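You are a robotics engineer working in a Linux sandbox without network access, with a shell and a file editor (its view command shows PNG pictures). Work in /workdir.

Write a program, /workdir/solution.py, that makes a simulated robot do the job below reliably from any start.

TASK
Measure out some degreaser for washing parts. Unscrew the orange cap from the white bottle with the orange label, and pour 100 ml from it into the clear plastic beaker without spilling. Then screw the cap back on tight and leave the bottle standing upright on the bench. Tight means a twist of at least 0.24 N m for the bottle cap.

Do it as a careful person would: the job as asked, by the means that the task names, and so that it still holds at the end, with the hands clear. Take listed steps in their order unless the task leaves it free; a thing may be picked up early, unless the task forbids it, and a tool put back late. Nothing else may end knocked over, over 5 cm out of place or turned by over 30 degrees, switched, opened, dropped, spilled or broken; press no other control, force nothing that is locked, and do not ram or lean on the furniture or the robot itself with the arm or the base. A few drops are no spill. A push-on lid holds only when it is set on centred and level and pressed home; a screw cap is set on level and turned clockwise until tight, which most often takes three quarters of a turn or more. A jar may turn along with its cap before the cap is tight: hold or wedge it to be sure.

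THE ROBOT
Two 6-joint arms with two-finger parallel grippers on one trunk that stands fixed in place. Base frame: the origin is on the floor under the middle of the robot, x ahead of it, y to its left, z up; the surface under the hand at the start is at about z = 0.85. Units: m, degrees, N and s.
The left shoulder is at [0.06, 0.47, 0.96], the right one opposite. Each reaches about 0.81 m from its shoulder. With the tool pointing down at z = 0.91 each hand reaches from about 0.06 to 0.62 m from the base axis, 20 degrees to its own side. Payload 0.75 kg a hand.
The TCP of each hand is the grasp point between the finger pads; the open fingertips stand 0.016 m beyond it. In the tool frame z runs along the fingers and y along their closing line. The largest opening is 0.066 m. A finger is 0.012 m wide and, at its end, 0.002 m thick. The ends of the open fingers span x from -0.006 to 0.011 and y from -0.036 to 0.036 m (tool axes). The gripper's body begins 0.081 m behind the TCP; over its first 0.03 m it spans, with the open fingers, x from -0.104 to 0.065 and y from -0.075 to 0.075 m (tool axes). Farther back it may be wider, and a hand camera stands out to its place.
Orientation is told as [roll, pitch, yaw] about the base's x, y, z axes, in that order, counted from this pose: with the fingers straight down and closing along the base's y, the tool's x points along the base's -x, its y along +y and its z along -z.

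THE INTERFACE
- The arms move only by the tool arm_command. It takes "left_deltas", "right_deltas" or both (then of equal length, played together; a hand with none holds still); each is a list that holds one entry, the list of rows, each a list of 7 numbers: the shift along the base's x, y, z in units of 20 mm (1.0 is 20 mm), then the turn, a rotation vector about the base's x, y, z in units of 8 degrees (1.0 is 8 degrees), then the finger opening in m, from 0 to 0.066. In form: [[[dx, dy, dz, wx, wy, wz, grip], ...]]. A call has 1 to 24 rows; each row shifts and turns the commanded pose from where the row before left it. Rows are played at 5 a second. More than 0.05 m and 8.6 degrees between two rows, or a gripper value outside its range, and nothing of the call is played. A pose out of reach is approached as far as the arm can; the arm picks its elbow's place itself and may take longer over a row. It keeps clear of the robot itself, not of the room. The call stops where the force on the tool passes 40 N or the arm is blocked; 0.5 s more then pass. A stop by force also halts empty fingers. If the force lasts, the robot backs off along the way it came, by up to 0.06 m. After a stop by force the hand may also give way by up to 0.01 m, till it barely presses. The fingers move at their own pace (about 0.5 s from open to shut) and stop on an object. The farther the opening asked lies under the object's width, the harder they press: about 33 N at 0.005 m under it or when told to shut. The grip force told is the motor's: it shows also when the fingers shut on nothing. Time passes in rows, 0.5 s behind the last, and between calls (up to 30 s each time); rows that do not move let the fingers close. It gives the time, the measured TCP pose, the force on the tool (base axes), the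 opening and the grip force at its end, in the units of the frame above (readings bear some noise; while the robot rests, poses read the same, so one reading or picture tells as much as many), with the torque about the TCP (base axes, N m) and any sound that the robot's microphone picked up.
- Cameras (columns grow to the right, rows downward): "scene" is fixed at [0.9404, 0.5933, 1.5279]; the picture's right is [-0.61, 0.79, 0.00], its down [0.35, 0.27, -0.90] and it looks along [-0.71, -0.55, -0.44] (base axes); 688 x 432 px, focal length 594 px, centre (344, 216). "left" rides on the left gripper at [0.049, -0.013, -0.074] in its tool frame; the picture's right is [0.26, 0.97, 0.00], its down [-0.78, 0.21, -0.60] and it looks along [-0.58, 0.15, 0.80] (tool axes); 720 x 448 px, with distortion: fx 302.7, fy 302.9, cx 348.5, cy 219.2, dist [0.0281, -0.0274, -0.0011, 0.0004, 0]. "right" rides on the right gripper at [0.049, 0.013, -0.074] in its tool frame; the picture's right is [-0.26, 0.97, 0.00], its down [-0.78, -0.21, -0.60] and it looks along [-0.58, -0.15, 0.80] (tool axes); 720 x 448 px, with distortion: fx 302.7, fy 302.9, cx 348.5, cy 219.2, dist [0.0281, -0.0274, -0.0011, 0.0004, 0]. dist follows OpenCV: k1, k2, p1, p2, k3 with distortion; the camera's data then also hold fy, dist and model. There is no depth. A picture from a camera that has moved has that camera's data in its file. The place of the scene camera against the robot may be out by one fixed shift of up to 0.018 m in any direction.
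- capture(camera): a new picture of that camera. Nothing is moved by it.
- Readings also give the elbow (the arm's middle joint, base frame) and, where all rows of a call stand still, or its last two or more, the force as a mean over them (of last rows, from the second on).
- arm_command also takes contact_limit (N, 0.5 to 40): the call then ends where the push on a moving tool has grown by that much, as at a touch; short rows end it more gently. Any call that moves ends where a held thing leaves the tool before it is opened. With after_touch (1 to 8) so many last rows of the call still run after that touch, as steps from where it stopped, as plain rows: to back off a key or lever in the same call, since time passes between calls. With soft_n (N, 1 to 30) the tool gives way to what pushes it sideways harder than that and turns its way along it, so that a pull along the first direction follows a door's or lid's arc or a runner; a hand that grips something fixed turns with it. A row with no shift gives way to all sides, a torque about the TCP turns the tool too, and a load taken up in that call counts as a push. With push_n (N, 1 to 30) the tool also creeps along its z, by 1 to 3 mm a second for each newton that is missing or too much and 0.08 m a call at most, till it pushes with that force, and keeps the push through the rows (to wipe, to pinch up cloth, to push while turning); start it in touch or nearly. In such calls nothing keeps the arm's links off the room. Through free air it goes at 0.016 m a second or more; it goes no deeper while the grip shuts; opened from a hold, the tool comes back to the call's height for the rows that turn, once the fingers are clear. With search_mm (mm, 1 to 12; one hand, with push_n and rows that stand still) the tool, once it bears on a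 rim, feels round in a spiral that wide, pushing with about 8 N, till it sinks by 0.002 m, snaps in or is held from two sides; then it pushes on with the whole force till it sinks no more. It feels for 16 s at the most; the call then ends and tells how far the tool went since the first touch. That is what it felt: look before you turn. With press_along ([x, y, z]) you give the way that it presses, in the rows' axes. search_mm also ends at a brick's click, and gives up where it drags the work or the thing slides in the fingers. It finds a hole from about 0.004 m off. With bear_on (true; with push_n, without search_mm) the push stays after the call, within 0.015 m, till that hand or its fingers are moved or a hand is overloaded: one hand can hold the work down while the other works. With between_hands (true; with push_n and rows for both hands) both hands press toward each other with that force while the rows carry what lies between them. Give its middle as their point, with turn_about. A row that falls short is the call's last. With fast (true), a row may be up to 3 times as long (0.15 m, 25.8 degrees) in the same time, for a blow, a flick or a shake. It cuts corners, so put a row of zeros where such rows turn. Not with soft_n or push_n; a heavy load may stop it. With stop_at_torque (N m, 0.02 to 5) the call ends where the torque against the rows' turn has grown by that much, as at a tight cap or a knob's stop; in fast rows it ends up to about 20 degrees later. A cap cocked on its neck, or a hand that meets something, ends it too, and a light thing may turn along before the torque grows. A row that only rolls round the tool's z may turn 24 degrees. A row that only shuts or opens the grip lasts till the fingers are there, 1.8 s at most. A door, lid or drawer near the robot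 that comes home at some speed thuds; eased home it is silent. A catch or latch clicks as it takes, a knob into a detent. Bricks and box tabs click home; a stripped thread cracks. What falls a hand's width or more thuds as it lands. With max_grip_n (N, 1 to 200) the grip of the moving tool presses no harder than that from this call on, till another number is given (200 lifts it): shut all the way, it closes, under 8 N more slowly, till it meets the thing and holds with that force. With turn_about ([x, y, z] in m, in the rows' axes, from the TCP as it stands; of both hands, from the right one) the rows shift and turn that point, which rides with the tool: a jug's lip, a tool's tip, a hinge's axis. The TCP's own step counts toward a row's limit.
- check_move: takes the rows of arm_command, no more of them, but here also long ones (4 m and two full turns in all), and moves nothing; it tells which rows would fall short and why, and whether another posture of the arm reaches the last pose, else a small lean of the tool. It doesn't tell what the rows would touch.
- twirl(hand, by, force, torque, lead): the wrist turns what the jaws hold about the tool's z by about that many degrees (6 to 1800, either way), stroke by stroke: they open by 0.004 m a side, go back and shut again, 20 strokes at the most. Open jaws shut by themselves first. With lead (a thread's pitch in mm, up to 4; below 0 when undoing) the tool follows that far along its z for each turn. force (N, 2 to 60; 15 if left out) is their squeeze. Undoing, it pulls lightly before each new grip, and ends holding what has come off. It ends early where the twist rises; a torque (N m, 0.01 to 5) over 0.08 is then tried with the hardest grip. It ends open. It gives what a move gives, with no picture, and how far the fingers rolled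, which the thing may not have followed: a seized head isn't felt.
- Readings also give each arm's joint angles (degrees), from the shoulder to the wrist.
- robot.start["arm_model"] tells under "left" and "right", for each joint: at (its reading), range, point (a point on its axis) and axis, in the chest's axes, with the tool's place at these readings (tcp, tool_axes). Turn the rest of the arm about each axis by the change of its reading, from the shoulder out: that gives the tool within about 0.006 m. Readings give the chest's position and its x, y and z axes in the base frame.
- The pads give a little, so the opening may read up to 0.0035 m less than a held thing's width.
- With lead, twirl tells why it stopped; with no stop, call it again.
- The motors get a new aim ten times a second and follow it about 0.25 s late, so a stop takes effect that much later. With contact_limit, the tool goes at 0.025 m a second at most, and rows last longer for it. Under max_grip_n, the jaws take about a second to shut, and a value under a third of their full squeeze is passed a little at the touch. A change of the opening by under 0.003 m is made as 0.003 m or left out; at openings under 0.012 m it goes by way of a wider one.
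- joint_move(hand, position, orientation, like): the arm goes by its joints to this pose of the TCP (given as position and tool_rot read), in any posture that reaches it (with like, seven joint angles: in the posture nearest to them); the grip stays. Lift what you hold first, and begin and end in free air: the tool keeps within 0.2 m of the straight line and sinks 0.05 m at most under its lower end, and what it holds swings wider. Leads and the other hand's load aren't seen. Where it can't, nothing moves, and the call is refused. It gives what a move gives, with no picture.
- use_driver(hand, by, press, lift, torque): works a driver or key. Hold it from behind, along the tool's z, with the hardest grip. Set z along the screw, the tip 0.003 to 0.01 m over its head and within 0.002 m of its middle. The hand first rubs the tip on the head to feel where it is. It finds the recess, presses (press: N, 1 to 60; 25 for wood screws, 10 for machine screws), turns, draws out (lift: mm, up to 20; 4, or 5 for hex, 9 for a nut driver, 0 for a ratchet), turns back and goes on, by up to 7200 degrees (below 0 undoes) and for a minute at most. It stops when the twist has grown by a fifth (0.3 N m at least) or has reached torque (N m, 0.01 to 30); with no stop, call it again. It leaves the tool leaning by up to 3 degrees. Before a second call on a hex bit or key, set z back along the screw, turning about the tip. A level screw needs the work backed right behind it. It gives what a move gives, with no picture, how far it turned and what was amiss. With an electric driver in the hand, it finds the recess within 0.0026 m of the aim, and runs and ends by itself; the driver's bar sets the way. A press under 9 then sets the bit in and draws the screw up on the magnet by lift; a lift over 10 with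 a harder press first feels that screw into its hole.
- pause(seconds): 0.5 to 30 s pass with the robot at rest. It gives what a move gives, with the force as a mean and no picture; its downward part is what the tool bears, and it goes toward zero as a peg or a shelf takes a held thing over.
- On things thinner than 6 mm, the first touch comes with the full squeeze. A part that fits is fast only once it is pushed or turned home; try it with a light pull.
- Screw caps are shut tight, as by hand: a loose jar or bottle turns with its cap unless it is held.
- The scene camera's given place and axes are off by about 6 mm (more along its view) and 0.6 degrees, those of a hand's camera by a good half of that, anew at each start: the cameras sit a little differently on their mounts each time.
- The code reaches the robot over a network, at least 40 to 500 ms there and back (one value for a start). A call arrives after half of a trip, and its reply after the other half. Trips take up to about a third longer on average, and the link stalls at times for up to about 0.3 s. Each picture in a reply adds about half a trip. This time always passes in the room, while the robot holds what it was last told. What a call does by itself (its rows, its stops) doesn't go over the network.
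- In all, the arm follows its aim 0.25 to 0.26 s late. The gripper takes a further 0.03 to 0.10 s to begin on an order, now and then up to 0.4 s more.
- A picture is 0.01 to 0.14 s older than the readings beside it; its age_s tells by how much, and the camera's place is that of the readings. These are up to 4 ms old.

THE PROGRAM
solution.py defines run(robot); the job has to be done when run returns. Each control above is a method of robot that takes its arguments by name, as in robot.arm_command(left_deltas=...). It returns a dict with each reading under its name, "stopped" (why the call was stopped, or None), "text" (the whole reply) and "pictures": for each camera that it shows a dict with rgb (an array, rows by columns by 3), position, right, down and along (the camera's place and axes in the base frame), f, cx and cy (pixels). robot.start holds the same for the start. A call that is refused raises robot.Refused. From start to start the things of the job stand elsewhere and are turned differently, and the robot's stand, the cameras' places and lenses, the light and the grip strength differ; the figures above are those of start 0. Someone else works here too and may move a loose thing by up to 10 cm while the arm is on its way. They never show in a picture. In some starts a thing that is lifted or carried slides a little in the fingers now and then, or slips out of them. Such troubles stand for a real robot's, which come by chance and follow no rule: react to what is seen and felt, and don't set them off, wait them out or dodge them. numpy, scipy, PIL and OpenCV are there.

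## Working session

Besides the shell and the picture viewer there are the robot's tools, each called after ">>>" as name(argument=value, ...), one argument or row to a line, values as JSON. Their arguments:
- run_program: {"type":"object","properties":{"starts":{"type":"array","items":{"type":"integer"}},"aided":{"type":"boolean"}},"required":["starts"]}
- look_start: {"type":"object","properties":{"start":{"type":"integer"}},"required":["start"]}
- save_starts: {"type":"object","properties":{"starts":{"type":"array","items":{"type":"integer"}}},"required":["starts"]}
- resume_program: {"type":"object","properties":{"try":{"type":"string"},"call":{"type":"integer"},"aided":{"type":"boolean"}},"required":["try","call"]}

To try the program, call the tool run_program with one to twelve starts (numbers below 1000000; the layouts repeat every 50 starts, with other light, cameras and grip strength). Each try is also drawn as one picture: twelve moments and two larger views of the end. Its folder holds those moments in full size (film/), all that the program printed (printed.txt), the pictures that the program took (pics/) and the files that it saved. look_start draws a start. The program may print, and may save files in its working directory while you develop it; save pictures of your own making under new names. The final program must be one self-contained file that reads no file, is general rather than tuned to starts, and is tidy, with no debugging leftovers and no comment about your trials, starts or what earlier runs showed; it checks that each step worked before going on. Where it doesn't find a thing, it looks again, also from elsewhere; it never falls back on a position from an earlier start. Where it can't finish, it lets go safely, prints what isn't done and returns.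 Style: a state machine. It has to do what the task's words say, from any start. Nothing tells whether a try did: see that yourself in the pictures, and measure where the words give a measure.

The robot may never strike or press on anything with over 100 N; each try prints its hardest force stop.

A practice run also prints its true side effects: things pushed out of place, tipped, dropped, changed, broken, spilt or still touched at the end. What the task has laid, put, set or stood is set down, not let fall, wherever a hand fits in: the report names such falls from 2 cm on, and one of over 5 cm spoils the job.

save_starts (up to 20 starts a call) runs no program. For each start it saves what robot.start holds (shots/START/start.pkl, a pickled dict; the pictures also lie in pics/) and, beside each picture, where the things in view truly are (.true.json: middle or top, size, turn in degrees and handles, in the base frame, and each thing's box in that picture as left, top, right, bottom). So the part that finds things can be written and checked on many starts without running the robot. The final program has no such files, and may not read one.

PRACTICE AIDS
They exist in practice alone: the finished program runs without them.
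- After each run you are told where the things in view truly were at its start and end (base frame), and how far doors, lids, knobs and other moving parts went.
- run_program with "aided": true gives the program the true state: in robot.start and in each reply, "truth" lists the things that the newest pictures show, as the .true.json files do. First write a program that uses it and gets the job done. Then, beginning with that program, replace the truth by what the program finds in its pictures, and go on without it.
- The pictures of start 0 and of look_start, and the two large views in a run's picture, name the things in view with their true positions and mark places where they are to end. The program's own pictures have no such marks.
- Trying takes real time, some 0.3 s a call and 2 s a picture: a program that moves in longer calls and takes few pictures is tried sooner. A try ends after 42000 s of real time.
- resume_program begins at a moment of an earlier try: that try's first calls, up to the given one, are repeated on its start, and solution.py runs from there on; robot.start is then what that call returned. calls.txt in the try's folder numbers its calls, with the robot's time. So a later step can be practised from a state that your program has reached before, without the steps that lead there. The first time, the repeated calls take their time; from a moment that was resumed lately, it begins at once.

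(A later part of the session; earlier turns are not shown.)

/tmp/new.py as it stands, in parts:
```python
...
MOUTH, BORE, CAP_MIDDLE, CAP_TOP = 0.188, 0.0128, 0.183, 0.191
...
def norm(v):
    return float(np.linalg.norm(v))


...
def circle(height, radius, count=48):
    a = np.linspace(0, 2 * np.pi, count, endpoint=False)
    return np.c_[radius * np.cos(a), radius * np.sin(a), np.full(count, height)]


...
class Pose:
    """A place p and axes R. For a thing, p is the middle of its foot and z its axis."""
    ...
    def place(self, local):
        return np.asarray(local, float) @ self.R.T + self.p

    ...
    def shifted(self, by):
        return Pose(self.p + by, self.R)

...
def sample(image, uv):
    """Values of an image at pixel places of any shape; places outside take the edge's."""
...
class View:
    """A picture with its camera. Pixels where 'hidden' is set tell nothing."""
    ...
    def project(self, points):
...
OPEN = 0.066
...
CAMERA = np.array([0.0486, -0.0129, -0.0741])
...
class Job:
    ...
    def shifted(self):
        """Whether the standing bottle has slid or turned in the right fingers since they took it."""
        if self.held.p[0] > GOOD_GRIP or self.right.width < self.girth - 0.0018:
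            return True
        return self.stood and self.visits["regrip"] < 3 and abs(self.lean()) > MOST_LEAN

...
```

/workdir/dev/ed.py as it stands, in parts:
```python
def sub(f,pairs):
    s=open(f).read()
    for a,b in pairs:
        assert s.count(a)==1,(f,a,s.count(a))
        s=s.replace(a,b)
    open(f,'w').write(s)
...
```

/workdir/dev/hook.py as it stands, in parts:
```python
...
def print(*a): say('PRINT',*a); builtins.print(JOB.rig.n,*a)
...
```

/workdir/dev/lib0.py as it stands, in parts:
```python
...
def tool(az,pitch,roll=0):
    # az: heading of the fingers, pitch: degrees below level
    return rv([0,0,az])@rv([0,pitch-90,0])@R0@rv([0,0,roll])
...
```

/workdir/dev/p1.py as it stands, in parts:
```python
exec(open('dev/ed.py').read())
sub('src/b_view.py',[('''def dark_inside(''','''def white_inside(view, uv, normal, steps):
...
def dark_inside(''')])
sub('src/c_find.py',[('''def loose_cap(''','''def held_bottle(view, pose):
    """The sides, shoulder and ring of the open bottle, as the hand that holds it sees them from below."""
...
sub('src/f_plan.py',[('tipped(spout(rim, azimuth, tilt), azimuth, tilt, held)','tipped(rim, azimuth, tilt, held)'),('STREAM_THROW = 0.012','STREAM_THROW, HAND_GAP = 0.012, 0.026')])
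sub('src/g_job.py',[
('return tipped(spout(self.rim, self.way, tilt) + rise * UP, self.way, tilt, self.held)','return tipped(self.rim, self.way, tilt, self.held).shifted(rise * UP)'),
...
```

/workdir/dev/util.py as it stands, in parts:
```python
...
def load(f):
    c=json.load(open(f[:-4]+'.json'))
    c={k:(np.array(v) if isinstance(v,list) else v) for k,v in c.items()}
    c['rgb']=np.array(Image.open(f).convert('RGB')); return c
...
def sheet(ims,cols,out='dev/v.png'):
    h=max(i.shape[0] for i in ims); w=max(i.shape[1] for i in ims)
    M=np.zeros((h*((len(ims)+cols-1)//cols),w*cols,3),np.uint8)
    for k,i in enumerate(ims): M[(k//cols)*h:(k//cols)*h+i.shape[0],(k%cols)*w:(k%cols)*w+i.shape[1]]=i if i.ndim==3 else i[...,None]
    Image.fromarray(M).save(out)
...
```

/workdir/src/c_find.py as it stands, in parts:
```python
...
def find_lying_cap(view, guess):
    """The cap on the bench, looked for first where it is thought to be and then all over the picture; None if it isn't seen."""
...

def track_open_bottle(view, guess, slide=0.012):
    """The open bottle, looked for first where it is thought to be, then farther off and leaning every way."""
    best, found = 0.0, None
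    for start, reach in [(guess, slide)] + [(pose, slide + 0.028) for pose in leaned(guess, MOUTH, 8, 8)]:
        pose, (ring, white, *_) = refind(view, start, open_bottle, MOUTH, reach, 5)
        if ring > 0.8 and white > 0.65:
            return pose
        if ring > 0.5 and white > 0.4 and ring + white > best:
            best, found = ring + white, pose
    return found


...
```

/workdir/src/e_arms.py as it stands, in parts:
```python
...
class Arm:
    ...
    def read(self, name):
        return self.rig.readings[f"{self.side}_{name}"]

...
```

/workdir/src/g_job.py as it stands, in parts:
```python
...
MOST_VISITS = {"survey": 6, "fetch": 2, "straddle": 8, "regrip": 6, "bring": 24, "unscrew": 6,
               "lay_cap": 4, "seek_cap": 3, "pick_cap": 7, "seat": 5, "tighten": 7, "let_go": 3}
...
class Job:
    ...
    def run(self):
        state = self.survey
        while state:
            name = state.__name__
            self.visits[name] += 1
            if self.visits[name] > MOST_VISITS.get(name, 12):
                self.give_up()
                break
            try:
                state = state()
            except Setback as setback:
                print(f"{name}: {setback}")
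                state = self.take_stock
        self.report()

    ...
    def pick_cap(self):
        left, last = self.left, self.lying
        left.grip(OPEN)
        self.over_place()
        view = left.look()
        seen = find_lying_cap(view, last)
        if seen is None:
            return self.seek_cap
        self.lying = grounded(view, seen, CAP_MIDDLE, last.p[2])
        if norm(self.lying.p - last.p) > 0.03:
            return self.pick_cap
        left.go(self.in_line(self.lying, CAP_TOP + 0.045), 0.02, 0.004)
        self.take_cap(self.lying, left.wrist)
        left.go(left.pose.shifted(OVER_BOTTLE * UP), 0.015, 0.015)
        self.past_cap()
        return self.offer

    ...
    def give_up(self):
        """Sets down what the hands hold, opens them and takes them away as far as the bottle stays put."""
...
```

```bash
cd /workdir; cp -r src dev/src_ctx13a; for s in 45 54 12 41 48 49 8 30 2 5 9 13; do echo "=== $s"; awk '/ lay_cap$/{f=1} f' runs/066_start$s/log.txt | grep -E "steps|SETBACK|!!|take_cap|pick_cap |hook|tighten |DROPPED" | head -14 | sed -E 's/right p=.*//; s/q=\[[^]]*\]//' | cut -c1-260; done
```

```text
=== 45
   steps [(882.6, -4.0, 3.1), (879.8, -5.0, 4.4), (877.7, -6.0, 6.2), (874.7, -7.0, 6.1), (870.7, -6.0, 5.2), (870.2, -9.0, 15.1), (870.0, -13.0, 21.7)]
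[256 t=322.6] take_cap left p=[0.3832 0.3355 0.8686] aim-p=[ 3. -0. -7.] w=0.033  gf=32.8 tle=[0.385, 0.147, 0.944]/1/10 cap=[0.383, 0.333, 0.858]/0/-1 ker=[0.378, -0.226, 0.895]/0/-2
[259 t=327.5] pick_cap offer lying=[0.3839 0.3355 0.8558] cap=[ 0.3312 -0.2176  4.2717] left p=[0.3849 0.336  1.1003] aim-p=[ 1. -1.  2.] w=0.033  tle=[0.385, 0.147, 0.944]/1/10 cap=[0.385, 0.331, 1.089]/1/-3 ker=[0.378, -0.226, 0.895]/0/-2
[284 t=355.9] hook gap=3.5 left p=[0.3861 0.1517 1.0477] aim-p=[-4. -3.  4.] w=0.033 
[295 t=368.2] take_cap left p=[0.3876 0.1509 1.0441] aim-p=[ 3. -2. -1.] w=0.0322  gf=33.4 tle=[0.385, 0.147, 0.944]/0/10 cap=[0.385, 0.147, 1.037]/0/-14 ker=[0.378, -0.226, 0.895]/0/-2
  [299] !! arm_command ['stopped in row 23 (left hand): the torque grew by the amount asked; the commanded pose is now the measured one']
[305 t=383.6] tighten turned=262 idle=0.04 [0.22 0.32 0.38 0.34 0.41 0.45] w=0.032 tle=[0.386, 0.147, 0.945]/1/10 cap=[0.387, 0.148, 1.034]/1/85 ker=[0.378, -0.226, 0.895]/0/-2
=== 54
   steps [(881.7, -4.0, 2.1), (879.5, -6.0, 4.5), (876.9, -7.0, 7.1), (872.5, -6.0, 5.9), (869.8, -6.0, 7.4), (869.4, -10.0, 16.5), (869.2, -13.0, 22.8)]
[251 t=377.1] take_cap left p=[0.3354 0.3258 0.8684] aim-p=[ 5. -2. -1.] w=0.0324  gf=32.9 tle=[0.342, 0.136, 0.944]/0/103 cap=[0.335, 0.322, 0.858]/0/88 ker=[0.319, -0.14, 0.895]/0/10
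[254 t=382.3] pick_cap offer lying=[0.3341 0.3278 0.8563] cap=[-0.3421 -0.1957  3.3625] left p=[0.34   0.3243 1.103 ] aim-p=[ 0. -0.  5.] w=0.0321  tle=[0.342, 0.136, 0.944]/0/103 cap=[0.34, 0.321, 1.093]/1/92 ker=[0.319, -0.14, 0.895]/0/10
[281 t=415.8] hook gap=2.5 left p=[0.344  0.1412 1.0465] aim-p=[-4. -3. -2.] w=0.0318 
[288 t=424.9] take_cap left p=[0.3443 0.1406 1.0467] aim-p=[-5. -2. -3.] w=0.0321  gf=32.7 tle=[0.342, 0.136, 0.944]/0/103 cap=[0.342, 0.136, 1.037]/0/89 ker=[0.319, -0.14, 0.895]/0/10
  [292] !! arm_command ['stopped in row 23 (left hand): the torque grew by the amount asked; the commanded pose is now the measured one']
[297 t=440.3] tighten turned=260 idle=0.03 [0.17 0.32 0.36 0.4  0.39] w=0.0318 tle=[0.341, 0.137, 0.944]/1/103 cap=[0.339, 0.137, 1.034]/1/-171 ker=[0.319, -0.14, 0.895]/0/10
=== 12
   steps [(892.5, -6.0, 3.7), (891.1, -8.0, 6.7), (888.1, -9.0, 6.9), (883.6, -8.0, 4.9), (880.4, -8.0, 6.7), (876.6, -8.0, 7.0), (872.9, -7.0, 5.7), (869.3, -7.0, 6.3), (868.8, -10.0, 18.9), (868.8, -14.0, 25.8)]
[251 t=337.3] take_cap left p=[0.3267 0.2956 0.8681] aim-p=[ 2. -3. -7.] w=0.032  gf=33.0 tle=[0.335, 0.106, 0.944]/0/36 cap=[0.328, 0.293, 0.858]/0/10 ker=[0.457, -0.153, 0.895]/0/-164
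[254 t=342.4] pick_cap offer lying=[0.327  0.2953 0.8554] cap=[0.7508 0.2036 3.9449] left p=[0.3287 0.2936 1.0995] aim-p=[ 0. -1.  2.] w=0.032  tle=[0.335, 0.106, 0.944]/0/36 cap=[0.33, 0.291, 1.09]/1/10 ker=[0.457, -0.153, 0.895]/0/-164
[277 t=372.4] hook gap=2.2 left p=[0.3346 0.1094 1.0473] aim-p=[-2. -7. -1.] w=0.032 
[290 t=390.7] take_cap left p=[0.336  0.1073 1.0447] aim-p=[ 4. -4. -2.] w=0.032  gf=32.8 tle=[0.335, 0.106, 0.944]/0/37 cap=[0.335, 0.106, 1.037]/0/6 ker=[0.457, -0.153, 0.895]/0/-164
  [294] !! arm_command ['stopped in row 24 (left hand): the torque grew by the amount asked; the commanded pose is now the measured one']
[299 t=406.4] tighten turned=262 idle=0.04 [0.28 0.35 0.39 0.38 0.42] w=0.032 tle=[0.336, 0.106, 0.944]/0/36 cap=[0.336, 0.106, 1.034]/0/105 ker=[0.457, -0.153, 0.895]/0/-164
=== 41
   steps [(886.4, -5.0, 4.2), (884.5, -7.0, 8.0), (880.6, -6.0, 8.0), (876.7, -6.0, 6.5), (873.1, -6.0, 7.0), (869.2, -5.0, 6.4), (868.7, -8.0, 16.5), (867.7, -11.0, 24.4)]
[228 t=302.2] take_cap left p=[0.3351 0.338  0.8716] aim-p=[ 2. -2. -6.] w=0.0324  gf=33.4 tle=[0.381, 0.154, 0.944]/0/-82 cap=[0.336, 0.342, 0.858]/0/-106 ker=[0.463, -0.125, 0.895]/0/134
[231 t=307.0] pick_cap offer lying=[0.3349 0.3373 0.8572] cap=[-0.4895 -0.255   5.7681] left p=[0.3358 0.3386 1.1033] aim-p=[ 1. -2.  2.] w=0.0324  tle=[0.381, 0.154, 0.944]/0/-82 cap=[0.336, 0.343, 1.09]/1/-106 ker=[0.463, -0.125, 0.895]/0/134
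[251 t=332.1] hook gap=4.8 left p=[0.3792 0.1441 1.0528] aim-p=[-2. -5.  2.] w=0.0324 
[262 t=343.4] take_cap left p=[0.3789 0.1453 1.0437] aim-p=[ 1. -2. -2.] w=0.0321  gf=33.2 tle=[0.381, 0.155, 0.944]/0/-82 cap=[0.381, 0.154, 1.037]/0/-111 ker=[0.463, -0.125, 0.895]/0/134
  [266] !! arm_command ['stopped in row 23 (left hand): the torque grew by the amount asked; the commanded pose is now the measured one']
[273 t=359.4] tighten turned=263 idle=0.06 [0.23 0.3  0.33 0.38 0.37 0.43 0.45] w=0.0319 tle=[0.381, 0.155, 0.944]/1/-82 cap=[0.382, 0.156, 1.034]/1/-13 ker=[0.463, -0.125, 0.895]/0/134
=== 48
   steps [(882.5, -7.0, 6.0), (879.8, -8.0, 7.0), (876.3, -8.0, 7.3), (872.9, -8.0, 6.2), (869.2, -8.0, 6.8), (868.7, -11.0, 21.3), (867.8, -14.0, 27.1)]
[273 t=438.0] take_cap left p=[0.3265 0.3621 0.8697] aim-p=[ 0. -3. -6.] w=0.0324  gf=33.3 tle=[0.348, 0.17, 0.944]/0/-26 cap=[0.328, 0.357, 0.858]/0/-52 ker=[0.381, -0.047, 0.895]/0/76
[276 t=443.6] pick_cap offer lying=[0.3268 0.3614 0.856 ] cap=[ 1.4945 -0.7179  4.8403] left p=[0.3278 0.3622 1.101 ] aim-p=[-1. -3.  2.] w=0.0324  tle=[0.348, 0.17, 0.944]/0/-26 cap=[0.329, 0.358, 1.089]/1/-52 ker=[0.381, -0.047, 0.895]/0/76
[302 t=480.5] hook gap=2.5 left p=[0.3486 0.1775 1.0485] aim-p=[-4. -5.  1.] w=0.0322 
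[325 t=513.1] take_cap left p=[0.3488 0.1757 1.0439] aim-p=[-1. -0. 10.] w=0.0317  gf=32.8 tle=[0.347, 0.17, 0.944]/0/-27 cap=[0.348, 0.17, 1.037]/0/-60 ker=[0.381, -0.047, 0.895]/0/76
  [330] !! arm_command ['stopped in row 6 (left hand): the torque grew by the amount asked; the commanded pose is now the measured one']
[335 t=532.5] tighten turned=277 idle=0.08 [0.27 0.38 0.4  0.45 0.45] w=0.0317 tle=[0.345, 0.171, 0.945]/2/-26 cap=[0.344, 0.173, 1.034]/2/23 ker=[0.381, -0.047, 0.895]/0/76
=== 49
   steps [(883.8, -3.0, 3.5), (880.3, -3.0, 3.6), (877.8, -4.0, 3.3), (875.3, -5.0, 6.0), (871.2, -5.0, 5.6), (867.8, -5.0, 7.0), (867.8, -8.0, 13.5), (867.5, -12.0, 19.6)]
[261 t=338.1] take_cap left p=[0.4229 0.3358 0.8684] aim-p=[ 1. -3. -3.] w=0.0322  gf=32.9 tle=[0.401, 0.151, 0.944]/1/-119 cap=[0.425, 0.335, 0.858]/0/-133 ker=[0.551, -0.073, 0.895]/0/136
[264 t=342.9] pick_cap offer lying=[0.4233 0.3365 0.8557] cap=[0.4767 0.4964 3.28  ] left p=[0.4245 0.3359 1.102 ] aim-p=[-0. -3.  3.] w=0.0322  tle=[0.401, 0.151, 0.944]/1/-119 cap=[0.428, 0.336, 1.092]/1/-130 ker=[0.551, -0.073, 0.895]/0/136
[288 t=370.4] hook gap=1.6 left p=[0.3968 0.1518 1.0483] aim-p=[-4. -8. -3.] w=0.0318 
[310 t=394.4] take_cap left p=[0.3979 0.1513 1.0482] aim-p=[-1.  0. 14.] w=0.0318  gf=33.0 tle=[0.401, 0.151, 0.944]/1/-119 cap=[0.402, 0.15, 1.037]/1/-137 ker=[0.551, -0.073, 0.895]/0/136
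  [314] !! arm_command ['stopped in row 23 (left hand): the torque grew by the amount asked; the commanded pose is now the measured one']
[317 t=408.1] tighten turned=258 idle=0.05 [0.25 0.41 0.45] w=0.0318 tle=[0.398, 0.153, 0.944]/1/-119 cap=[0.397, 0.153, 1.034]/1/-35 ker=[0.551, -0.073, 0.895]/0/136
=== 8
   steps [(881.1, 0.0, 3.3), (879.5, -2.0, 5.0), (877.5, -3.0, 6.9), (873.2, -2.0, 6.6), (869.5, -2.0, 7.1), (869.1, -5.0, 16.9), (869.1, -9.0, 19.9)]
[231 t=305.2] take_cap left p=[0.3372 0.3249 0.8687] aim-p=[ 2. -1. -1.] w=0.032  gf=32.9 tle=[0.367, 0.131, 0.944]/0/-104 cap=[0.338, 0.321, 0.858]/1/-134 ker=[0.399, -0.227, 0.895]/0/59
[234 t=310.2] pick_cap offer lying=[0.3375 0.3253 0.8552] cap=[0.4996 0.216  4.4737] left p=[0.339  0.3244 1.0989] aim-p=[-0. -0.  9.] w=0.032  tle=[0.367, 0.131, 0.944]/0/-104 cap=[0.339, 0.322, 1.089]/2/-134 ker=[0.399, -0.227, 0.895]/0/59
[257 t=338.9] hook gap=1.9 left p=[0.3686 0.1326 1.0456] aim-p=[-3. -4. -2.] w=0.032 
[268 t=351.4] take_cap left p=[0.3683 0.1323 1.0417] aim-p=[ 2. -2.  5.] w=0.032  gf=32.5 tle=[0.367, 0.13, 0.944]/0/-104 cap=[0.367, 0.13, 1.037]/0/-141 ker=[0.399, -0.227, 0.895]/0/59
  [272] !! arm_command ['stopped in row 23 (left hand): the torque grew by the amount asked; the commanded pose is now the measured one']
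[279 t=368.2] tighten turned=262 idle=0.06 [0.22 0.29 0.32 0.37 0.4  0.41 0.47] w=0.032 tle=[0.367, 0.131, 0.944]/0/-104 cap=[0.366, 0.131, 1.034]/1/-43 ker=[0.399, -0.227, 0.895]/0/59
=== 30
   steps [(895.0, -7.0, 3.8), (892.6, -8.0, 5.9), (888.5, -7.0, 5.7), (885.4, -8.0, 5.2), (881.5, -7.0, 6.1), (878.6, -8.0, 5.3), (874.5, -7.0, 7.1), (870.3, -6.0, 6.7), (869.8, -9.0, 16.9), (869.7, -13.0, 17.1)]
[226 t=368.3] take_cap left p=[0.3733 0.3067 0.8694] aim-p=[ 4. -4. -7.] w=0.0318  gf=32.5 tle=[0.382, 0.124, 0.944]/0/-64 cap=[0.375, 0.311, 0.858]/0/-81 ker=[0.476, -0.226, 0.895]/0/-4
[229 t=373.6] pick_cap offer lying=[0.3733 0.3065 0.8563] cap=[0.1342 0.2215 4.083 ] left p=[0.375  0.3064 1.1004] aim-p=[ 2. -4.  2.] w=0.0318  tle=[0.382, 0.124, 0.944]/0/-64 cap=[0.377, 0.31, 1.089]/1/-81 ker=[0.476, -0.226, 0.895]/0/-4
[253 t=409.1] hook gap=2.1 left p=[0.3793 0.1168 1.0488] aim-p=[-2. -9. -6.] w=0.0318 
[269 t=430.3] take_cap left p=[0.3778 0.1177 1.0436] aim-p=[ 3. -4.  0.] w=0.0318  gf=32.7 tle=[0.382, 0.124, 0.944]/0/-64 cap=[0.382, 0.124, 1.037]/0/-87 ker=[0.476, -0.226, 0.895]/0/-4
  [273] !! arm_command ['stopped in row 23 (left hand): the torque grew by the amount asked; the commanded pose is now the measured one']
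[279 t=447.9] tighten turned=261 idle=0.03 [0.27 0.29 0.32 0.38 0.38 0.48] w=0.0318 tle=[0.381, 0.125, 0.944]/1/-64 cap=[0.382, 0.126, 1.034]/1/13 ker=[0.476, -0.226, 0.895]/0/-4
=== 2
   steps [(883.8, -4.0, 2.9), (881.5, -5.0, 6.2), (879.0, -6.0, 5.7), (874.7, -6.0, 4.7), (871.9, -6.0, 5.3), (869.7, -8.0, 13.0), (869.5, -11.0, 19.9), (868.7, -14.0, 27.4)]
[116 t=190.9] take_cap left p=[0.3844 0.3366 0.8701] aim-p=[ 4. -3. -3.] w=0.0323  gf=33.3 tle=[0.38, 0.14, 0.944]/0/0 cap=[0.386, 0.332, 0.858]/0/-26 ker=[0.473, -0.075, 0.895]/0/-170
[119 t=196.4] pick_cap offer lying=[0.3859 0.336  0.8569] cap=[ 1.9813 -0.6874  3.8242] left p=[0.3873 0.3352 1.104 ] aim-p=[ 1. -2.  3.] w=0.0323  tle=[0.38, 0.14, 0.944]/0/0 cap=[0.389, 0.331, 1.092]/1/-26 ker=[0.473, -0.075, 0.895]/0/-170
DROPPED left p=[0.3873 0.3357 1.1044] aim-p=[ 1. -2.  3.] w=0.0  tle=[0.38, 0.14, 0.944]/0/0 cap=[0.389, 0.331, 0.858]/0/-26 ker=[0.473, -0.075, 0.895]/0/-170
[128 t=208.3] SETBACK the cap is not in the left hand left p=[0.3505 0.1429 1.1148] aim-p=[ 4. -2.  1.] w=0.0  
[147 t=246.2] take_cap left p=[0.3886 0.3362 0.8709] aim-p=[ 4. -2. -6.] w=0.0323  gf=33.1 tle=[0.38, 0.14, 0.944]/0/1 cap=[0.39, 0.332, 0.858]/0/-26 ker=[0.473, -0.075, 0.895]/0/-170
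[150 t=251.6] pick_cap offer lying=[0.3886 0.3353 0.8571] cap=[ 1.5335 -0.4505  5.4094] left p=[0.3909 0.336  1.1017] aim-p=[ 1. -2.  3.] w=0.0323  tle=[0.38, 0.14, 0.944]/0/1 cap=[0.392, 0.333, 1.089]/1/-26 ker=[0.473, -0.075, 0.895]/0/-170
[173 t=285.9] hook gap=1.7 left p=[0.3817 0.1462 1.0495] aim-p=[-2. -5. -6.] w=0.0323 
[184 t=302.4] take_cap left p=[0.383  0.1431 1.0434] aim-p=[ 3. -2.  0.] w=0.0317  gf=33.0 tle=[0.38, 0.14, 0.944]/0/1 cap=[0.38, 0.14, 1.037]/0/-34 ker=[0.473, -0.075, 0.895]/0/-170
  [188] !! arm_command ['stopped in row 24 (left hand): the torque grew by the amount asked; the commanded pose is now the measured one']
[195 t=321.6] tighten turned=264 idle=0.04 [0.22 0.32 0.37 0.37 0.39 0.38 0.49] w=0.0317 tle=[0.38, 0.14, 0.944]/0/1 cap=[0.379, 0.14, 1.034]/1/63 ker=[0.473, -0.075, 0.895]/0/-170
=== 5
   steps [(883.9, -3.0, 3.1), (881.8, -4.0, 6.4), (877.8, -4.0, 6.8), (873.4, -3.0, 4.5), (870.6, -3.0, 8.5), (870.5, -7.0, 19.1), (870.3, -10.0, 26.9)]
[111 t=180.9] take_cap left p=[0.3795 0.3568 0.8687] aim-p=[ 2. -2. -2.] w=0.0325  gf=32.8 tle=[0.36, 0.166, 0.944]/1/27 cap=[0.381, 0.354, 0.858]/0/11 ker=[0.361, 0.015, 0.895]/0/126
[114 t=186.3] pick_cap offer lying=[0.3809 0.3575 0.8562] cap=[ 1.0994 -0.2916  4.1116] left p=[0.3829 0.3562 1.1003] aim-p=[-1. -1.  6.] w=0.0323  tle=[0.36, 0.166, 0.944]/1/27 cap=[0.384, 0.353, 1.089]/1/10 ker=[0.361, 0.015, 0.895]/0/126
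DROPPED left p=[0.4019 0.4572 1.1003] aim-p=[-0. -2.  6.] w=0.0  tle=[0.36, 0.166, 0.944]/0/27 cap=[0.385, 0.466, 0.858]/180/161 ker=[0.361, 0.015, 0.895]/0/126
[124 t=200.9] SETBACK the cap is not in the left hand left p=[0.3303 0.1684 1.1166] aim-p=[ 0. -3.  0.] w=0.0  
[132 t=221.4] pick_cap pick_cap lying=[0.3825 0.4738 0.8562] cap=None left p=[0.3828 0.3593 1.0984] aim-p=[-2. -2.  6.] w=0.0659  tle=[0.36, 0.166, 0.944]/0/28 cap=[0.385, 0.466, 0.858]/180/161 ker=[0.361, 0.015, 0.895]/0/126
[150 t=245.8] take_cap left p=[0.3832 0.4656 0.8698] aim-p=[ 3. -2. -2.] w=0.0326  gf=33.3 tle=[0.36, 0.166, 0.944]/0/28 cap=[0.385, 0.465, 0.858]/180/161 ker=[0.361, 0.015, 0.895]/0/126
[153 t=251.2] pick_cap offer lying=[0.3838 0.4672 0.8567] cap=[-0.0119 -0.4142  4.568 ] left p=[0.3865 0.4658 1.1022] aim-p=[-0. -3.  6.] w=0.0326  tle=[0.36, 0.166, 0.944]/0/28 cap=[0.388, 0.465, 1.09]/179/161 ker=[0.361, 0.015, 0.895]/0/126
[179 t=290.6] hook gap=13.1 left p=[0.3615 0.171  1.0595] aim-p=[ -5.  -9. -11.] w=0.0325 
[193 t=313.7] hook gap=12.2 left p=[0.3605 0.1708 1.0587] aim-p=[ 5. -4. -3.] w=0.0325 
[206 t=334.5] hook gap=11.5 left p=[0.3605 0.1691 1.0581] aim-p=[  6.   4. -11.] w=0.0322 
[211 t=340.7] SETBACK the cap does not go onto the neck left p=[0.362  0.1754 1.0724] aim-p=[ 4. -3.  4.] w=0.0322  
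[232 t=383.3] hook gap=12.3 left p=[0.3601 0.1705 1.0581] aim-p=[-4. -7. -9.] w=0.0322 
[250 t=410.5] hook gap=12.3 left p=[0.361  0.1712 1.0581] aim-p=[ 5. -4. -1.] w=0.0322 
=== 9
   steps [(886.7, -4.0, 3.9), (884.4, -6.0, 6.4), (881.2, -6.0, 4.0), (877.8, -6.0, 7.0), (874.0, -6.0, 6.5), (870.9, -6.0, 5.8), (869.8, -9.0, 13.0), (869.3, -12.0, 16.4)]
[117 t=173.0] take_cap left p=[0.4227 0.3413 0.869 ] aim-p=[ 2. -3. -6.] w=0.0323  gf=32.9 tle=[0.412, 0.15, 0.944]/0/-123 cap=[0.425, 0.34, 0.858]/0/-151 ker=[0.539, -0.21, 0.895]/0/43
[120 t=178.2] pick_cap offer lying=[0.423  0.3402 0.8568] cap=[ 0.8744 -0.2     3.8367] left p=[0.4247 0.3406 1.098 ] aim-p=[-0. -2.  5.] w=0.0323  tle=[0.412, 0.15, 0.944]/0/-123 cap=[0.427, 0.339, 1.087]/1/-149 ker=[0.539, -0.21, 0.895]/0/43
DROPPED left p=[0.4237 0.2909 1.1045] aim-p=[ 1. -3. -1.] w=0.0  tle=[0.412, 0.15, 0.944]/0/-123 cap=[0.425, 0.289, 0.858]/0/-149 ker=[0.539, -0.21, 0.895]/0/43
[130 t=189.7] SETBACK the cap is not in the left hand left p=[0.381  0.1479 1.1202] aim-p=[ 0. -3. -1.] w=0.0  
[138 t=205.1] pick_cap pick_cap lying=[0.4209 0.2806 0.8568] cap=None left p=[0.4225 0.3445 1.1095] aim-p=[ 0. -4. -5.] w=0.0659  tle=[0.412, 0.15, 0.944]/0/-123 cap=[0.425, 0.289, 0.858]/0/-149 ker=[0.539, -0.21, 0.895]/0/43
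[154 t=226.8] take_cap left p=[0.423  0.2911 0.8691] aim-p=[ 3. -2. -6.] w=0.0323  gf=32.7 tle=[0.412, 0.15, 0.944]/0/-123 cap=[0.425, 0.29, 0.858]/0/-149 ker=[0.539, -0.21, 0.895]/0/43
[157 t=232.0] pick_cap offer lying=[0.4243 0.2905 0.8571] cap=[ 0.6221 -0.219   3.6532] left p=[0.4256 0.291  1.1004] aim-p=[ 0. -2.  3.] w=0.0323  tle=[0.412, 0.15, 0.944]/0/-123 cap=[0.427, 0.289, 1.09]/1/-148 ker=[0.539, -0.21, 0.895]/0/43
[178 t=262.5] hook gap=2.5 left p=[0.4091 0.1525 1.0492] aim-p=[-1. -6. -1.] w=0.0323 
[191 t=279.9] take_cap left p=[0.4103 0.151  1.0459] aim-p=[ 3. -2. -1.] w=0.0323  gf=33.5 tle=[0.411, 0.15, 0.944]/0/-123 cap=[0.411, 0.15, 1.037]/0/-147 ker=[0.539, -0.21, 0.895]/0/43
  [195] !! arm_command ['stopped in row 23 (left hand): the torque grew by the amount asked; the commanded pose is now the measured one']
[201 t=297.2] tighten turned=262 idle=0.07 [0.24 0.32 0.39 0.43 0.42 0.46] w=0.0323 tle=[0.411, 0.15, 0.944]/0/-123 cap=[0.411, 0.151, 1.034]/0/-48 ker=[0.539, -0.21, 0.895]/0/43
=== 13
   steps [(887.1, -4.0, 3.3), (885.1, -6.0, 5.5), (878.8, -3.0, 1.8), (876.7, -5.0, 5.6), (874.3, -6.0, 6.5), (870.6, -5.0, 6.4), (867.2, -6.0, 10.2), (867.1, -9.0, 17.1), (867.0, -12.0, 20.5)]
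[122 t=166.3] take_cap left p=[0.434  0.3434 0.8686] aim-p=[ 3. -1. -5.] w=0.0319  gf=32.9 tle=[0.399, 0.166, 0.944]/1/-67 cap=[0.436, 0.345, 0.858]/0/-82 ker=[0.447, -0.133, 0.895]/0/76
[125 t=171.4] pick_cap offer lying=[0.4348 0.3435 0.8565] cap=[-0.5979 -0.0977  4.4895] left p=[0.4359 0.3433 1.098 ] aim-p=[ 1. -1.  6.] w=0.0318  tle=[0.399, 0.166, 0.944]/1/-67 cap=[0.437, 0.346, 1.087]/2/-77 ker=[0.447, -0.133, 0.895]/0/76
DROPPED left p=[0.4972 0.5035 1.155 ] aim-p=[-0. -2. -1.] w=0.0  tle=[0.399, 0.166, 0.944]/1/-67 cap=[0.505, 0.569, 0.858]/180/139 ker=[0.447, -0.133, 0.895]/0/76
[135 t=185.0] SETBACK the cap is not in the left hand left p=[0.3744 0.1473 1.1071] aim-p=[-3.  2. 12.] w=0.0  
[143 t=201.0] pick_cap seek_cap lying=[0.4348 0.3435 0.8565] cap=None left p=[0.4325 0.3453 1.1069] aim-p=[ 2. -2. -2.] w=0.066  tle=[0.399, 0.166, 0.944]/1/-67 cap=[0.505, 0.569, 0.858]/180/139 ker=[0.447, -0.133, 0.895]/0/76
[160 t=220.7] take_cap left p=[0.504  0.5708 0.87  ] aim-p=[ 4. -1. -3.] w=0.0323  gf=33.3 tle=[0.399, 0.166, 0.944]/1/-67 cap=[0.505, 0.569, 0.858]/180/139 ker=[0.447, -0.133, 0.895]/0/76
[163 t=225.7] pick_cap offer lying=[0.5039 0.5708 0.857 ] cap=[-0.6551  0.2032  4.9103] left p=[0.5062 0.5717 1.1074] aim-p=[ 1. -2. -1.] w=0.0323  tle=[0.399, 0.166, 0.944]/1/-67 cap=[0.506, 0.569, 1.095]/180/139 ker=[0.447, -0.133, 0.895]/0/76
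[185 t=267.0] hook gap=11.5 left p=[0.3904 0.1576 1.0587] aim-p=[ 3. -3. -1.] w=0.0319 
[199 t=286.2] hook gap=12.1 left p=[0.3977 0.1614 1.0589] aim-p=[ 4. -3. -1.] w=0.0319 
[210 t=302.4] hook gap=14.0 left p=[0.3962 0.1593 1.0605] aim-p=[  7.   4. -16.] w=0.0318 
[215 t=307.9] SETBACK the cap does not go onto the neck left p=[0.3995 0.165  1.0736] aim-p=[ 3. -1.  1.] w=0.0318  
[242 t=350.6] hook gap=12.3 left p=[0.3918 0.1605 1.064 ] aim-p=[ 2. -6. -2.] w=0.0318 
[264 t=377.4] hook gap=12.5 left p=[0.3981 0.1616 1.064 ] aim-p=[ 2. -4. -1.] w=0.0318 
```

```bash
cd /workdir && cat > dev/t67.py <<'EOF'
import glob,json,numpy as np,cv2
exec(open('dev/util.py').read())
ims=[]
for s,xy in ((5,(.385,.466)),(13,(.505,.569)),(9,(.425,.289))):
    fs=[f for f in sorted(glob.glob(f'runs/066_start{s}/pics/*left.png')) if (lambda q:np.linalg.norm(q[:2]-xy)<.08)(np.array(json.load(open(f[:-4]+'.json'))['position']))]
    fs=[f for f in fs][:3] if s!=9 else fs[-5:-2]
    print(s,fs)
    for f in fs: ims.append(load(f)['rgb'])
sheet(ims,3)
EOF
python3 dev/t67.py
```

```text
5 ['runs/066_start5/pics/143_left.png', 'runs/066_start5/pics/161_left.png', 'runs/066_start5/pics/167_left.png']
13 ['runs/066_start13/pics/172_left.png', 'runs/066_start13/pics/178_left.png', 'runs/066_start13/pics/181_left.png']
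9 ['runs/066_start9/pics/167_left.png', 'runs/066_start9/pics/172_left.png', 'runs/066_start9/pics/176_left.png']
```

View /workdir/dev/v.png

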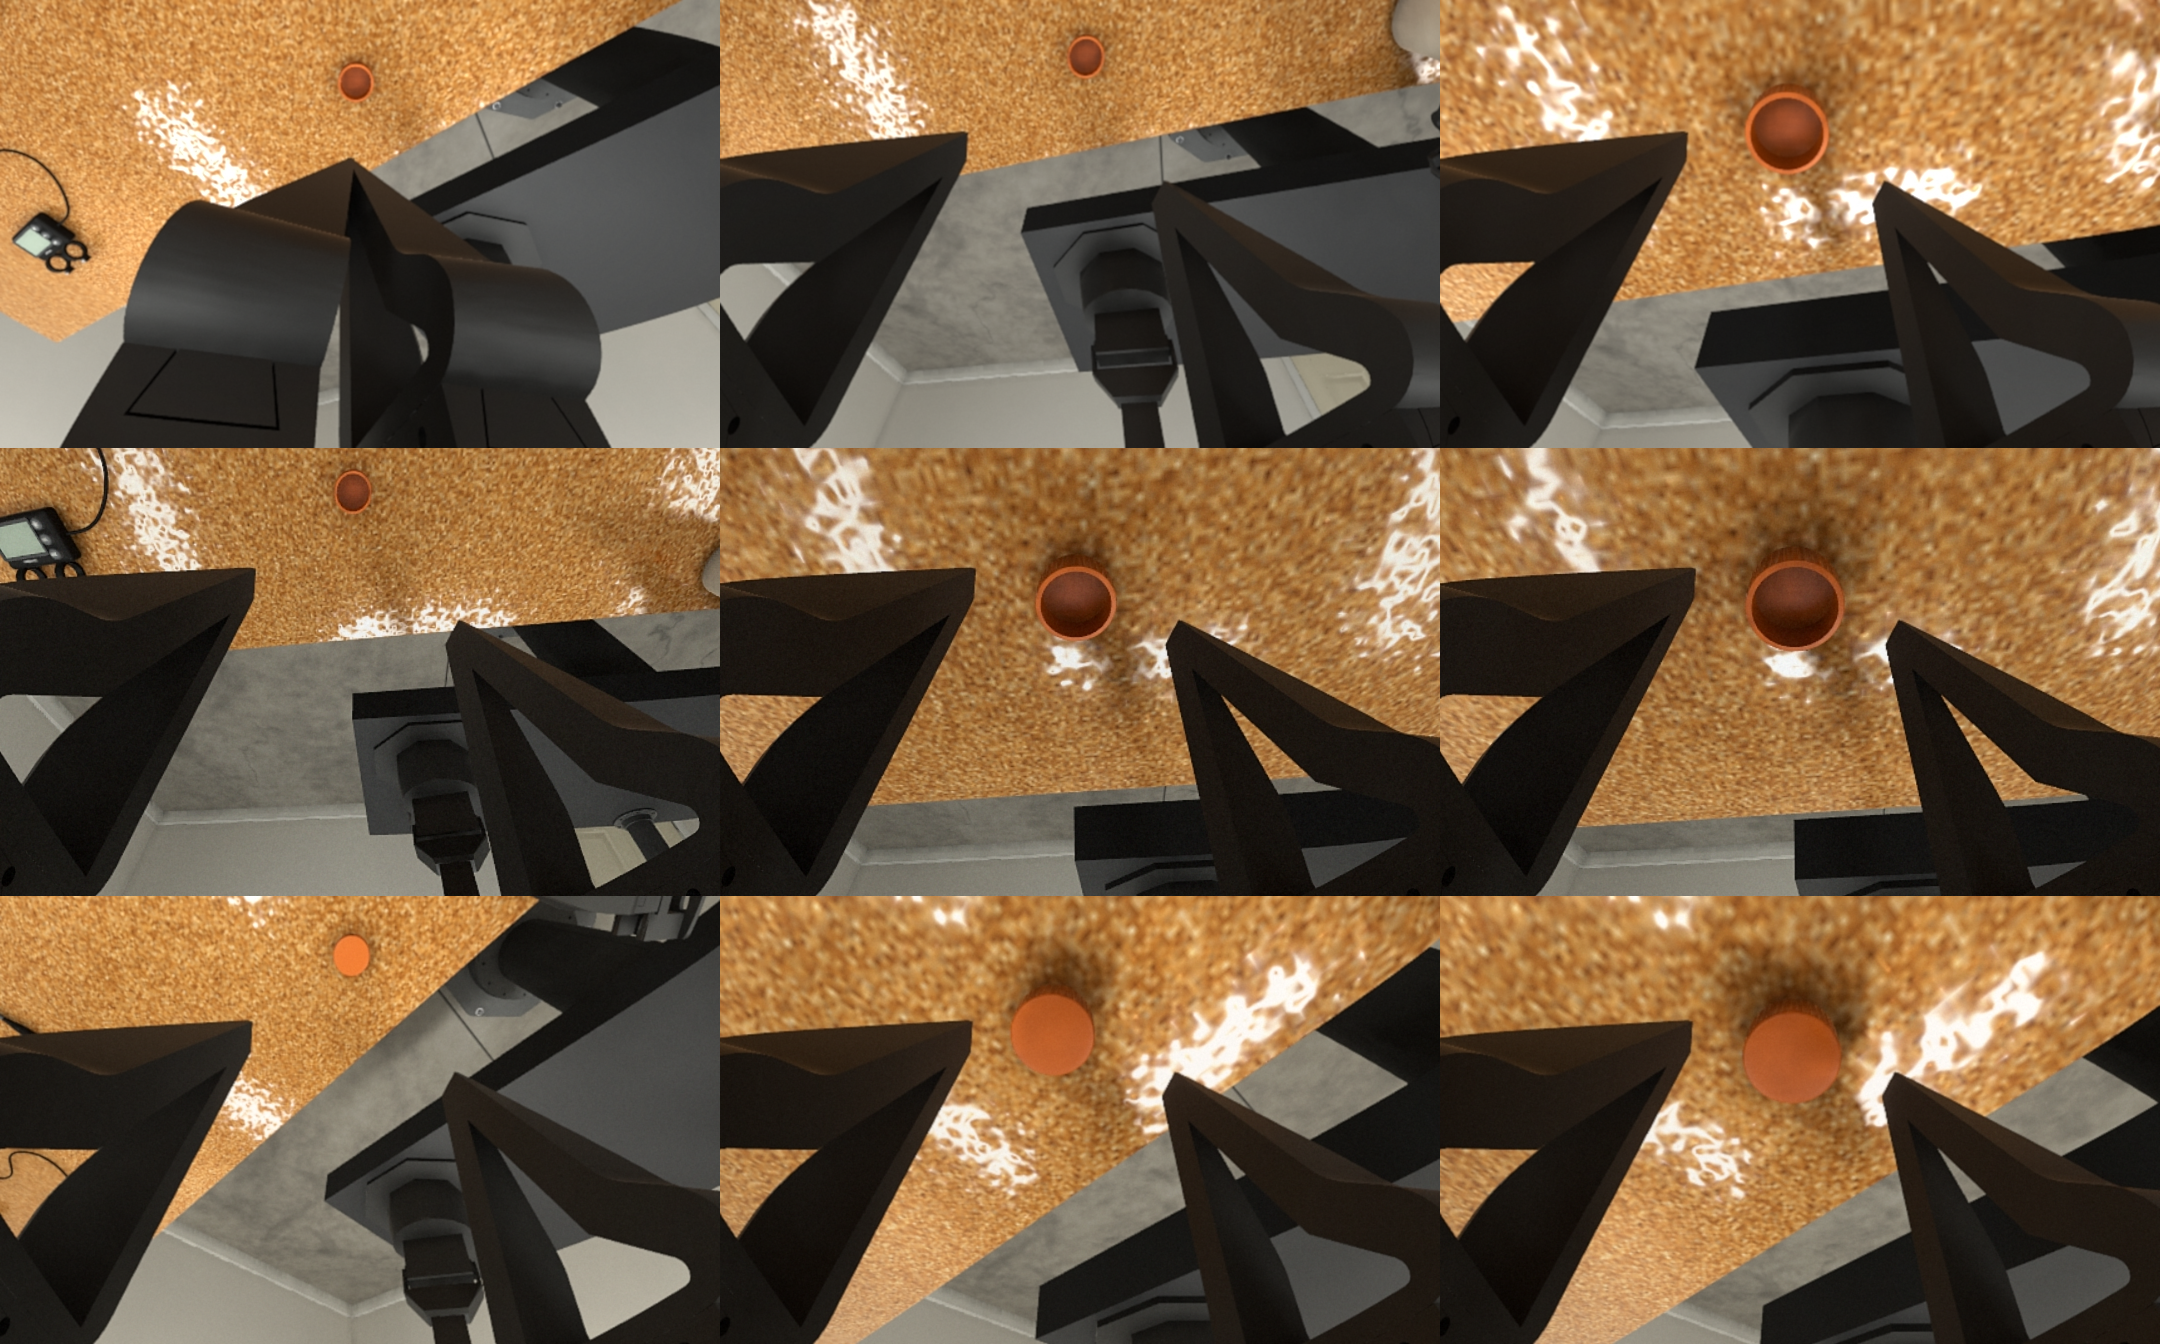

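View /workdir/runs/066_start48/film.png

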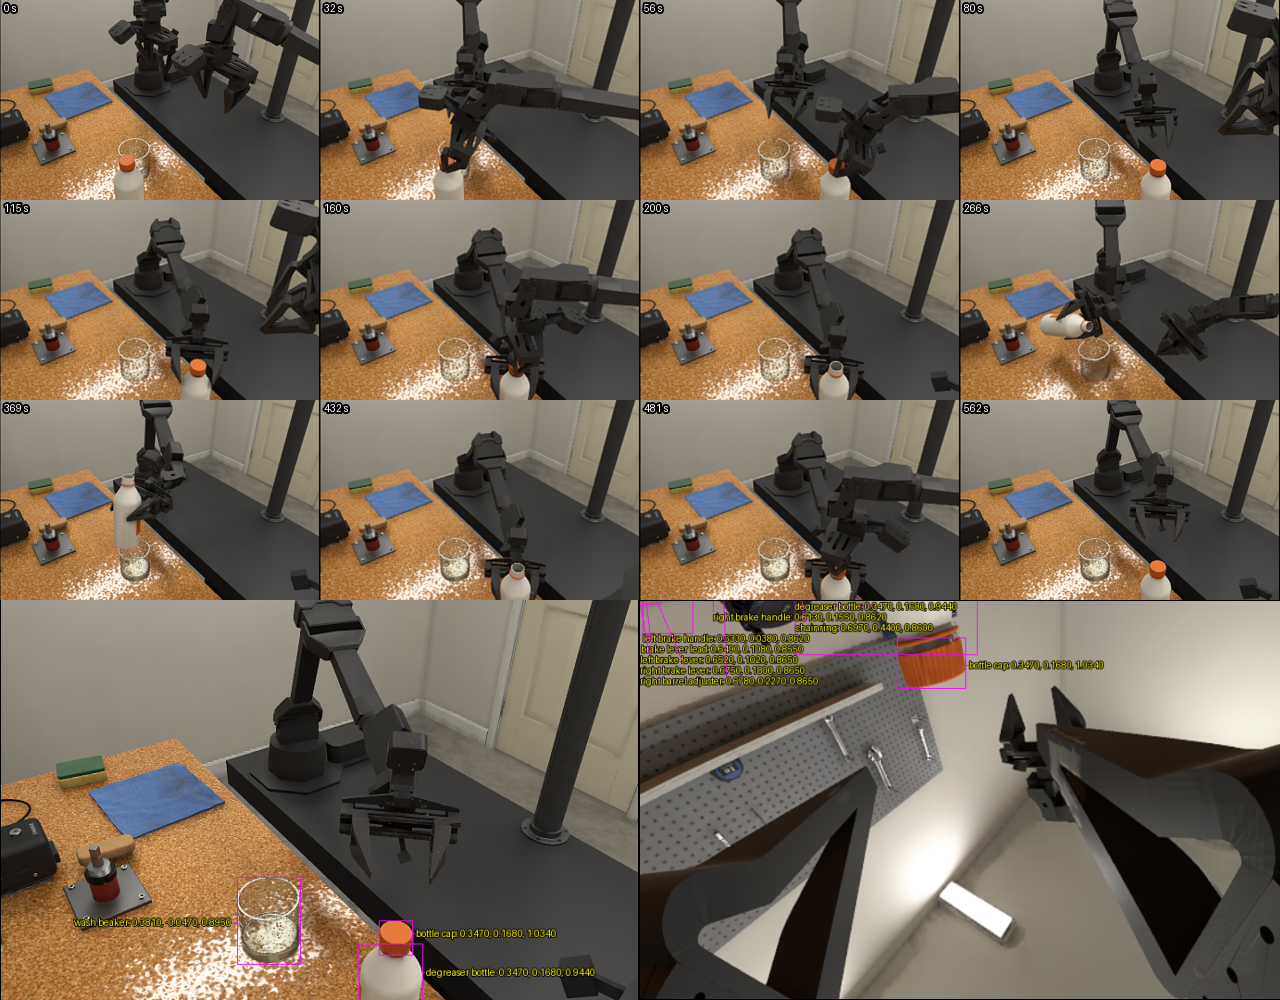

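```bash
cd /workdir && python3 - <<'EOF'
exec(open('dev/ed.py').read())
sub('src/c_find.py',[("def track_open_bottle(view, guess, slide=0.012):",'''def hollowness(view, cap):
    """How much darker a lying cap is just inside its rim than on it; about nil unless it lies upside down."""
    inside, rim = (np.median(sample(view.bright, view.project(cap.place(circle(CAP_TOP, radius))))) for radius in (0.012, 0.016))
    return 1 - inside / rim


def track_open_bottle(view, guess, slide=0.012):''')])
EOF
cat src/*.py > /tmp/new.py; cat > dev/t68.py <<'EOF'
import glob,sys,re
from multiprocessing import Pool
exec(open('/tmp/new.py').read()); exec(open('dev/util.py').read())
def job(d):
    log=open(d+'/log.txt').read(); out=[]
    m=re.search(r'== (\d+) t=\S+ pick_cap',log); n0=int(m.group(1))
    st=eval(open(f'{d}/state_{n0}.txt').read()); g0=st['job']['lying']; ce=st['left']['camera_error']
    places=[g0.p[:2]]+{'runs/066_start5':[(.383,.467)],'runs/066_start13':[(.504,.571)]}.get(d,[])
    for k,xy in enumerate(places):
      g=g0.shifted([*(xy-g0.p[:2]),0]); row=f'{d} {"UPTURNED" if k else ""}'; n=0
      for f in sorted(glob.glob(d+'/pics/*left.png')):
        q=np.array(json.load(open(f[:-4]+'.json'))['position'])
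        if norm((q-g.p)[:2])>.075 or n>5: continue
        c=load(f)
        A=np.array([c['right'],c['down'],c['along']]); At=np.array([[0.26,0.97,0],[-0.78,0.21,-0.60],[-0.58,0.15,0.80]])
        U,_,V=np.linalg.svd(A.T@At); R=U@V; tool=Pose(c['position']-R@CAMERA,R)
        c['position']=c['position']+R@ce; v=View(c,tool,OPEN)
        p=find_lying_cap(v,g)
        if p: row+=f' {tool.p[2]:.2f}:{hollowness(v,p):.2f}'; n+=1
      out.append(row)
    return out
with Pool(2) as P:
    for o in P.map(job,sorted(glob.glob('runs/066_start*'))): print('\n'.join(o))
EOF
python3 dev/t68.py
```

```text
runs/066_start12  0.93:-0.04 1.10:-0.08 0.91:-0.05 0.88:-0.05 0.87:-0.08
runs/066_start13  0.93:-0.05 1.11:-0.08 0.91:-0.04 0.89:-0.04 0.87:-0.02
runs/066_start13 UPTURNED 1.10:0.40 0.91:0.56 0.89:0.55 0.87:0.53 0.94:0.51
runs/066_start2  0.92:-0.08 1.11:-0.09 0.91:-0.03 0.89:-0.05 0.87:-0.06 0.87:-0.03
runs/066_start30  0.93:-0.07 1.10:-0.08 0.91:-0.06 0.89:-0.05 0.87:-0.01
runs/066_start41  0.93:-0.08 1.10:-0.07 0.91:-0.08 0.88:-0.05 0.87:-0.00
runs/066_start45  0.93:-0.03 1.11:-0.07 0.91:-0.02 0.89:-0.05 0.87:-0.07
runs/066_start48  0.93:-0.06 1.10:-0.08 0.91:-0.01 0.88:-0.06 0.87:-0.05
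runs/066_start49  0.92:-0.08 1.11:-0.11 0.91:-0.06 0.89:-0.05 0.87:-0.02 0.87:0.00
runs/066_start5  0.92:-0.05 1.10:-0.07 0.91:-0.03 0.89:-0.06 0.87:-0.05 1.10:0.41
runs/066_start5 UPTURNED 1.10:0.36 1.10:0.37 0.91:0.50 0.88:0.52 0.87:0.51 0.93:0.48
runs/066_start54  0.93:-0.06 1.10:-0.07 0.91:-0.01 0.89:-0.05 0.87:-0.02 0.87:-0.02
runs/066_start8  0.92:-0.05 1.10:-0.07 0.91:-0.03 0.88:-0.03 0.87:-0.01
runs/066_start9  0.92:-0.07 1.11:-0.08 0.91:-0.03 0.89:-0.03 0.87:-0.03 1.11:-0.06
```

```bash
cd /workdir && python3 - <<'EOF'
exec(open('dev/ed.py').read())
sub('src/g_job.py',[("""            if self.visits[name] > MOST_VISITS.get(name, 12):
                self.give_up()
                break
            try:
                state = state()
""","""            try:
                state = state() if self.visits[name] <= MOST_VISITS.get(name, 12) else self.give_up
"""),
("""        if norm(self.lying.p - last.p) > 0.03:
            return self.pick_cap
""","""        if norm(self.lying.p - last.p) > 0.03:
            return self.pick_cap
        if hollowness(view, seen) > 0.2:
            print("the cap lies upside down")
            return self.give_up
""")])
EOF
sed -n 60,100p dev/mock.py | cut -c1-240
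```

```text
        if s.fault('move') and not s.V: s.k=s.k.shifted(.06*heading(s.rng.uniform(-170,-10)))
        s.tick(.7); return s.read()
    def pause(s,seconds): s.tick(seconds+.2); return s.read()
    def joint_move(s,hand,position,orientation,like):
        if s.fault('refuse'): raise s.Refused('no way')
        s.step(hand,Pose(position,Rotation.from_euler('xyz',orientation,degrees=True).as_matrix()@DOWN)); s.tick(3); s.up=s.up and hand!='right'; return s.read()
    def capture(s,camera):
        s.tick(.8); r=s.read(); p=s.pose.get(camera); eye=[.94,.59,1.53] if p is None else p.place(CAMERA)
        A=np.eye(3) if p is None else (p.R@np.array([[.256,.9667,0],[-.7762,.2055,-.596],[-.5763,.1526,.803]]).T).T
        r['pictures']={camera:dict(rgb=np.zeros((448,720,3),np.uint8),position=np.array(eye),right=A[0],down=A[1],along=A[2],f=302.,cx=348,cy=219)}; return r
def blind(): return W.fault('blind')
def find_bottle(v): return W.b if W.on and not blind() else None
def find_beaker(v,near=None): return None if blind() else W.k
def track_beaker(v,g): return None if blind() else W.k
def refind(v,g,model,pivot,slide=0,lean=0):
    if model is loose_cap: return W.cap,[.8]
    n=2 if getattr(model,"func",model) is closed_bottle or from_below(v,W.b) else 3
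    return (W.k if model is beaker else W.b),[0 if blind() else .9]*n
def find_lying_cap(v,g): return None if blind() or W.on or W.inL or norm((v.eye-W.cap.p)[:2])>.3 and v.on_hand else Pose(W.cap.p,g.R)
def find_hold(v,capped): return W.inR
def find_leaning(v,g,h,c): return None if blind() else W.b
def camera_error(v,t): return np.zeros(3),.9
def edge_gap(v,foot): return None if blind() else foot.p[0]-W.edge
def wall_tint(v,p): return 0.
def volume_of(t):
    v=W.V+W.rng.gauss(0,5 if angle(W.b.axis,UP)-W.onset-W.V/17>0 else 1); return v if W.V>25 and not blind() else 0.
out=[]
def print(*a): out.append(' '.join(map(str,a)))
import builtins
for name,f in (('none',{}),('slide',{'slide':.08}),('drop',{'drop':.05}),('capdrop',{'capdrop':.04}),('move',{'move':.01}),('blind',{'blind':.02}),('stop',{'stop':.01}),('refuse',{'refuse':.3}),('fetch',{})):
    if len(sys.argv)>3 and name not in sys.argv[3:]: continue
    res=[]
    for seed in range(int(sys.argv[2]) if len(sys.argv)>2 else 4):
        t=truth(seed+3); b=np.array(t['degreaser bottle']['centre']); b=b if name!='fetch' else np.array([.6,.14,0])
        W=Robot(b,t['wash beaker']['centre'],f,76+3*(seed%5),seed); out.clear(); run(W)
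        res.append(f"V={W.V:.0f} th={W.thread*W.on:.0f} t={W.t:.0f} n={len(out)-1}"+('' if out[-1].startswith('Done') else ' FAIL '+' | '.join(x[:60] for x in out[-3:])))
    builtins.print(name,*res,sep='; ')
```

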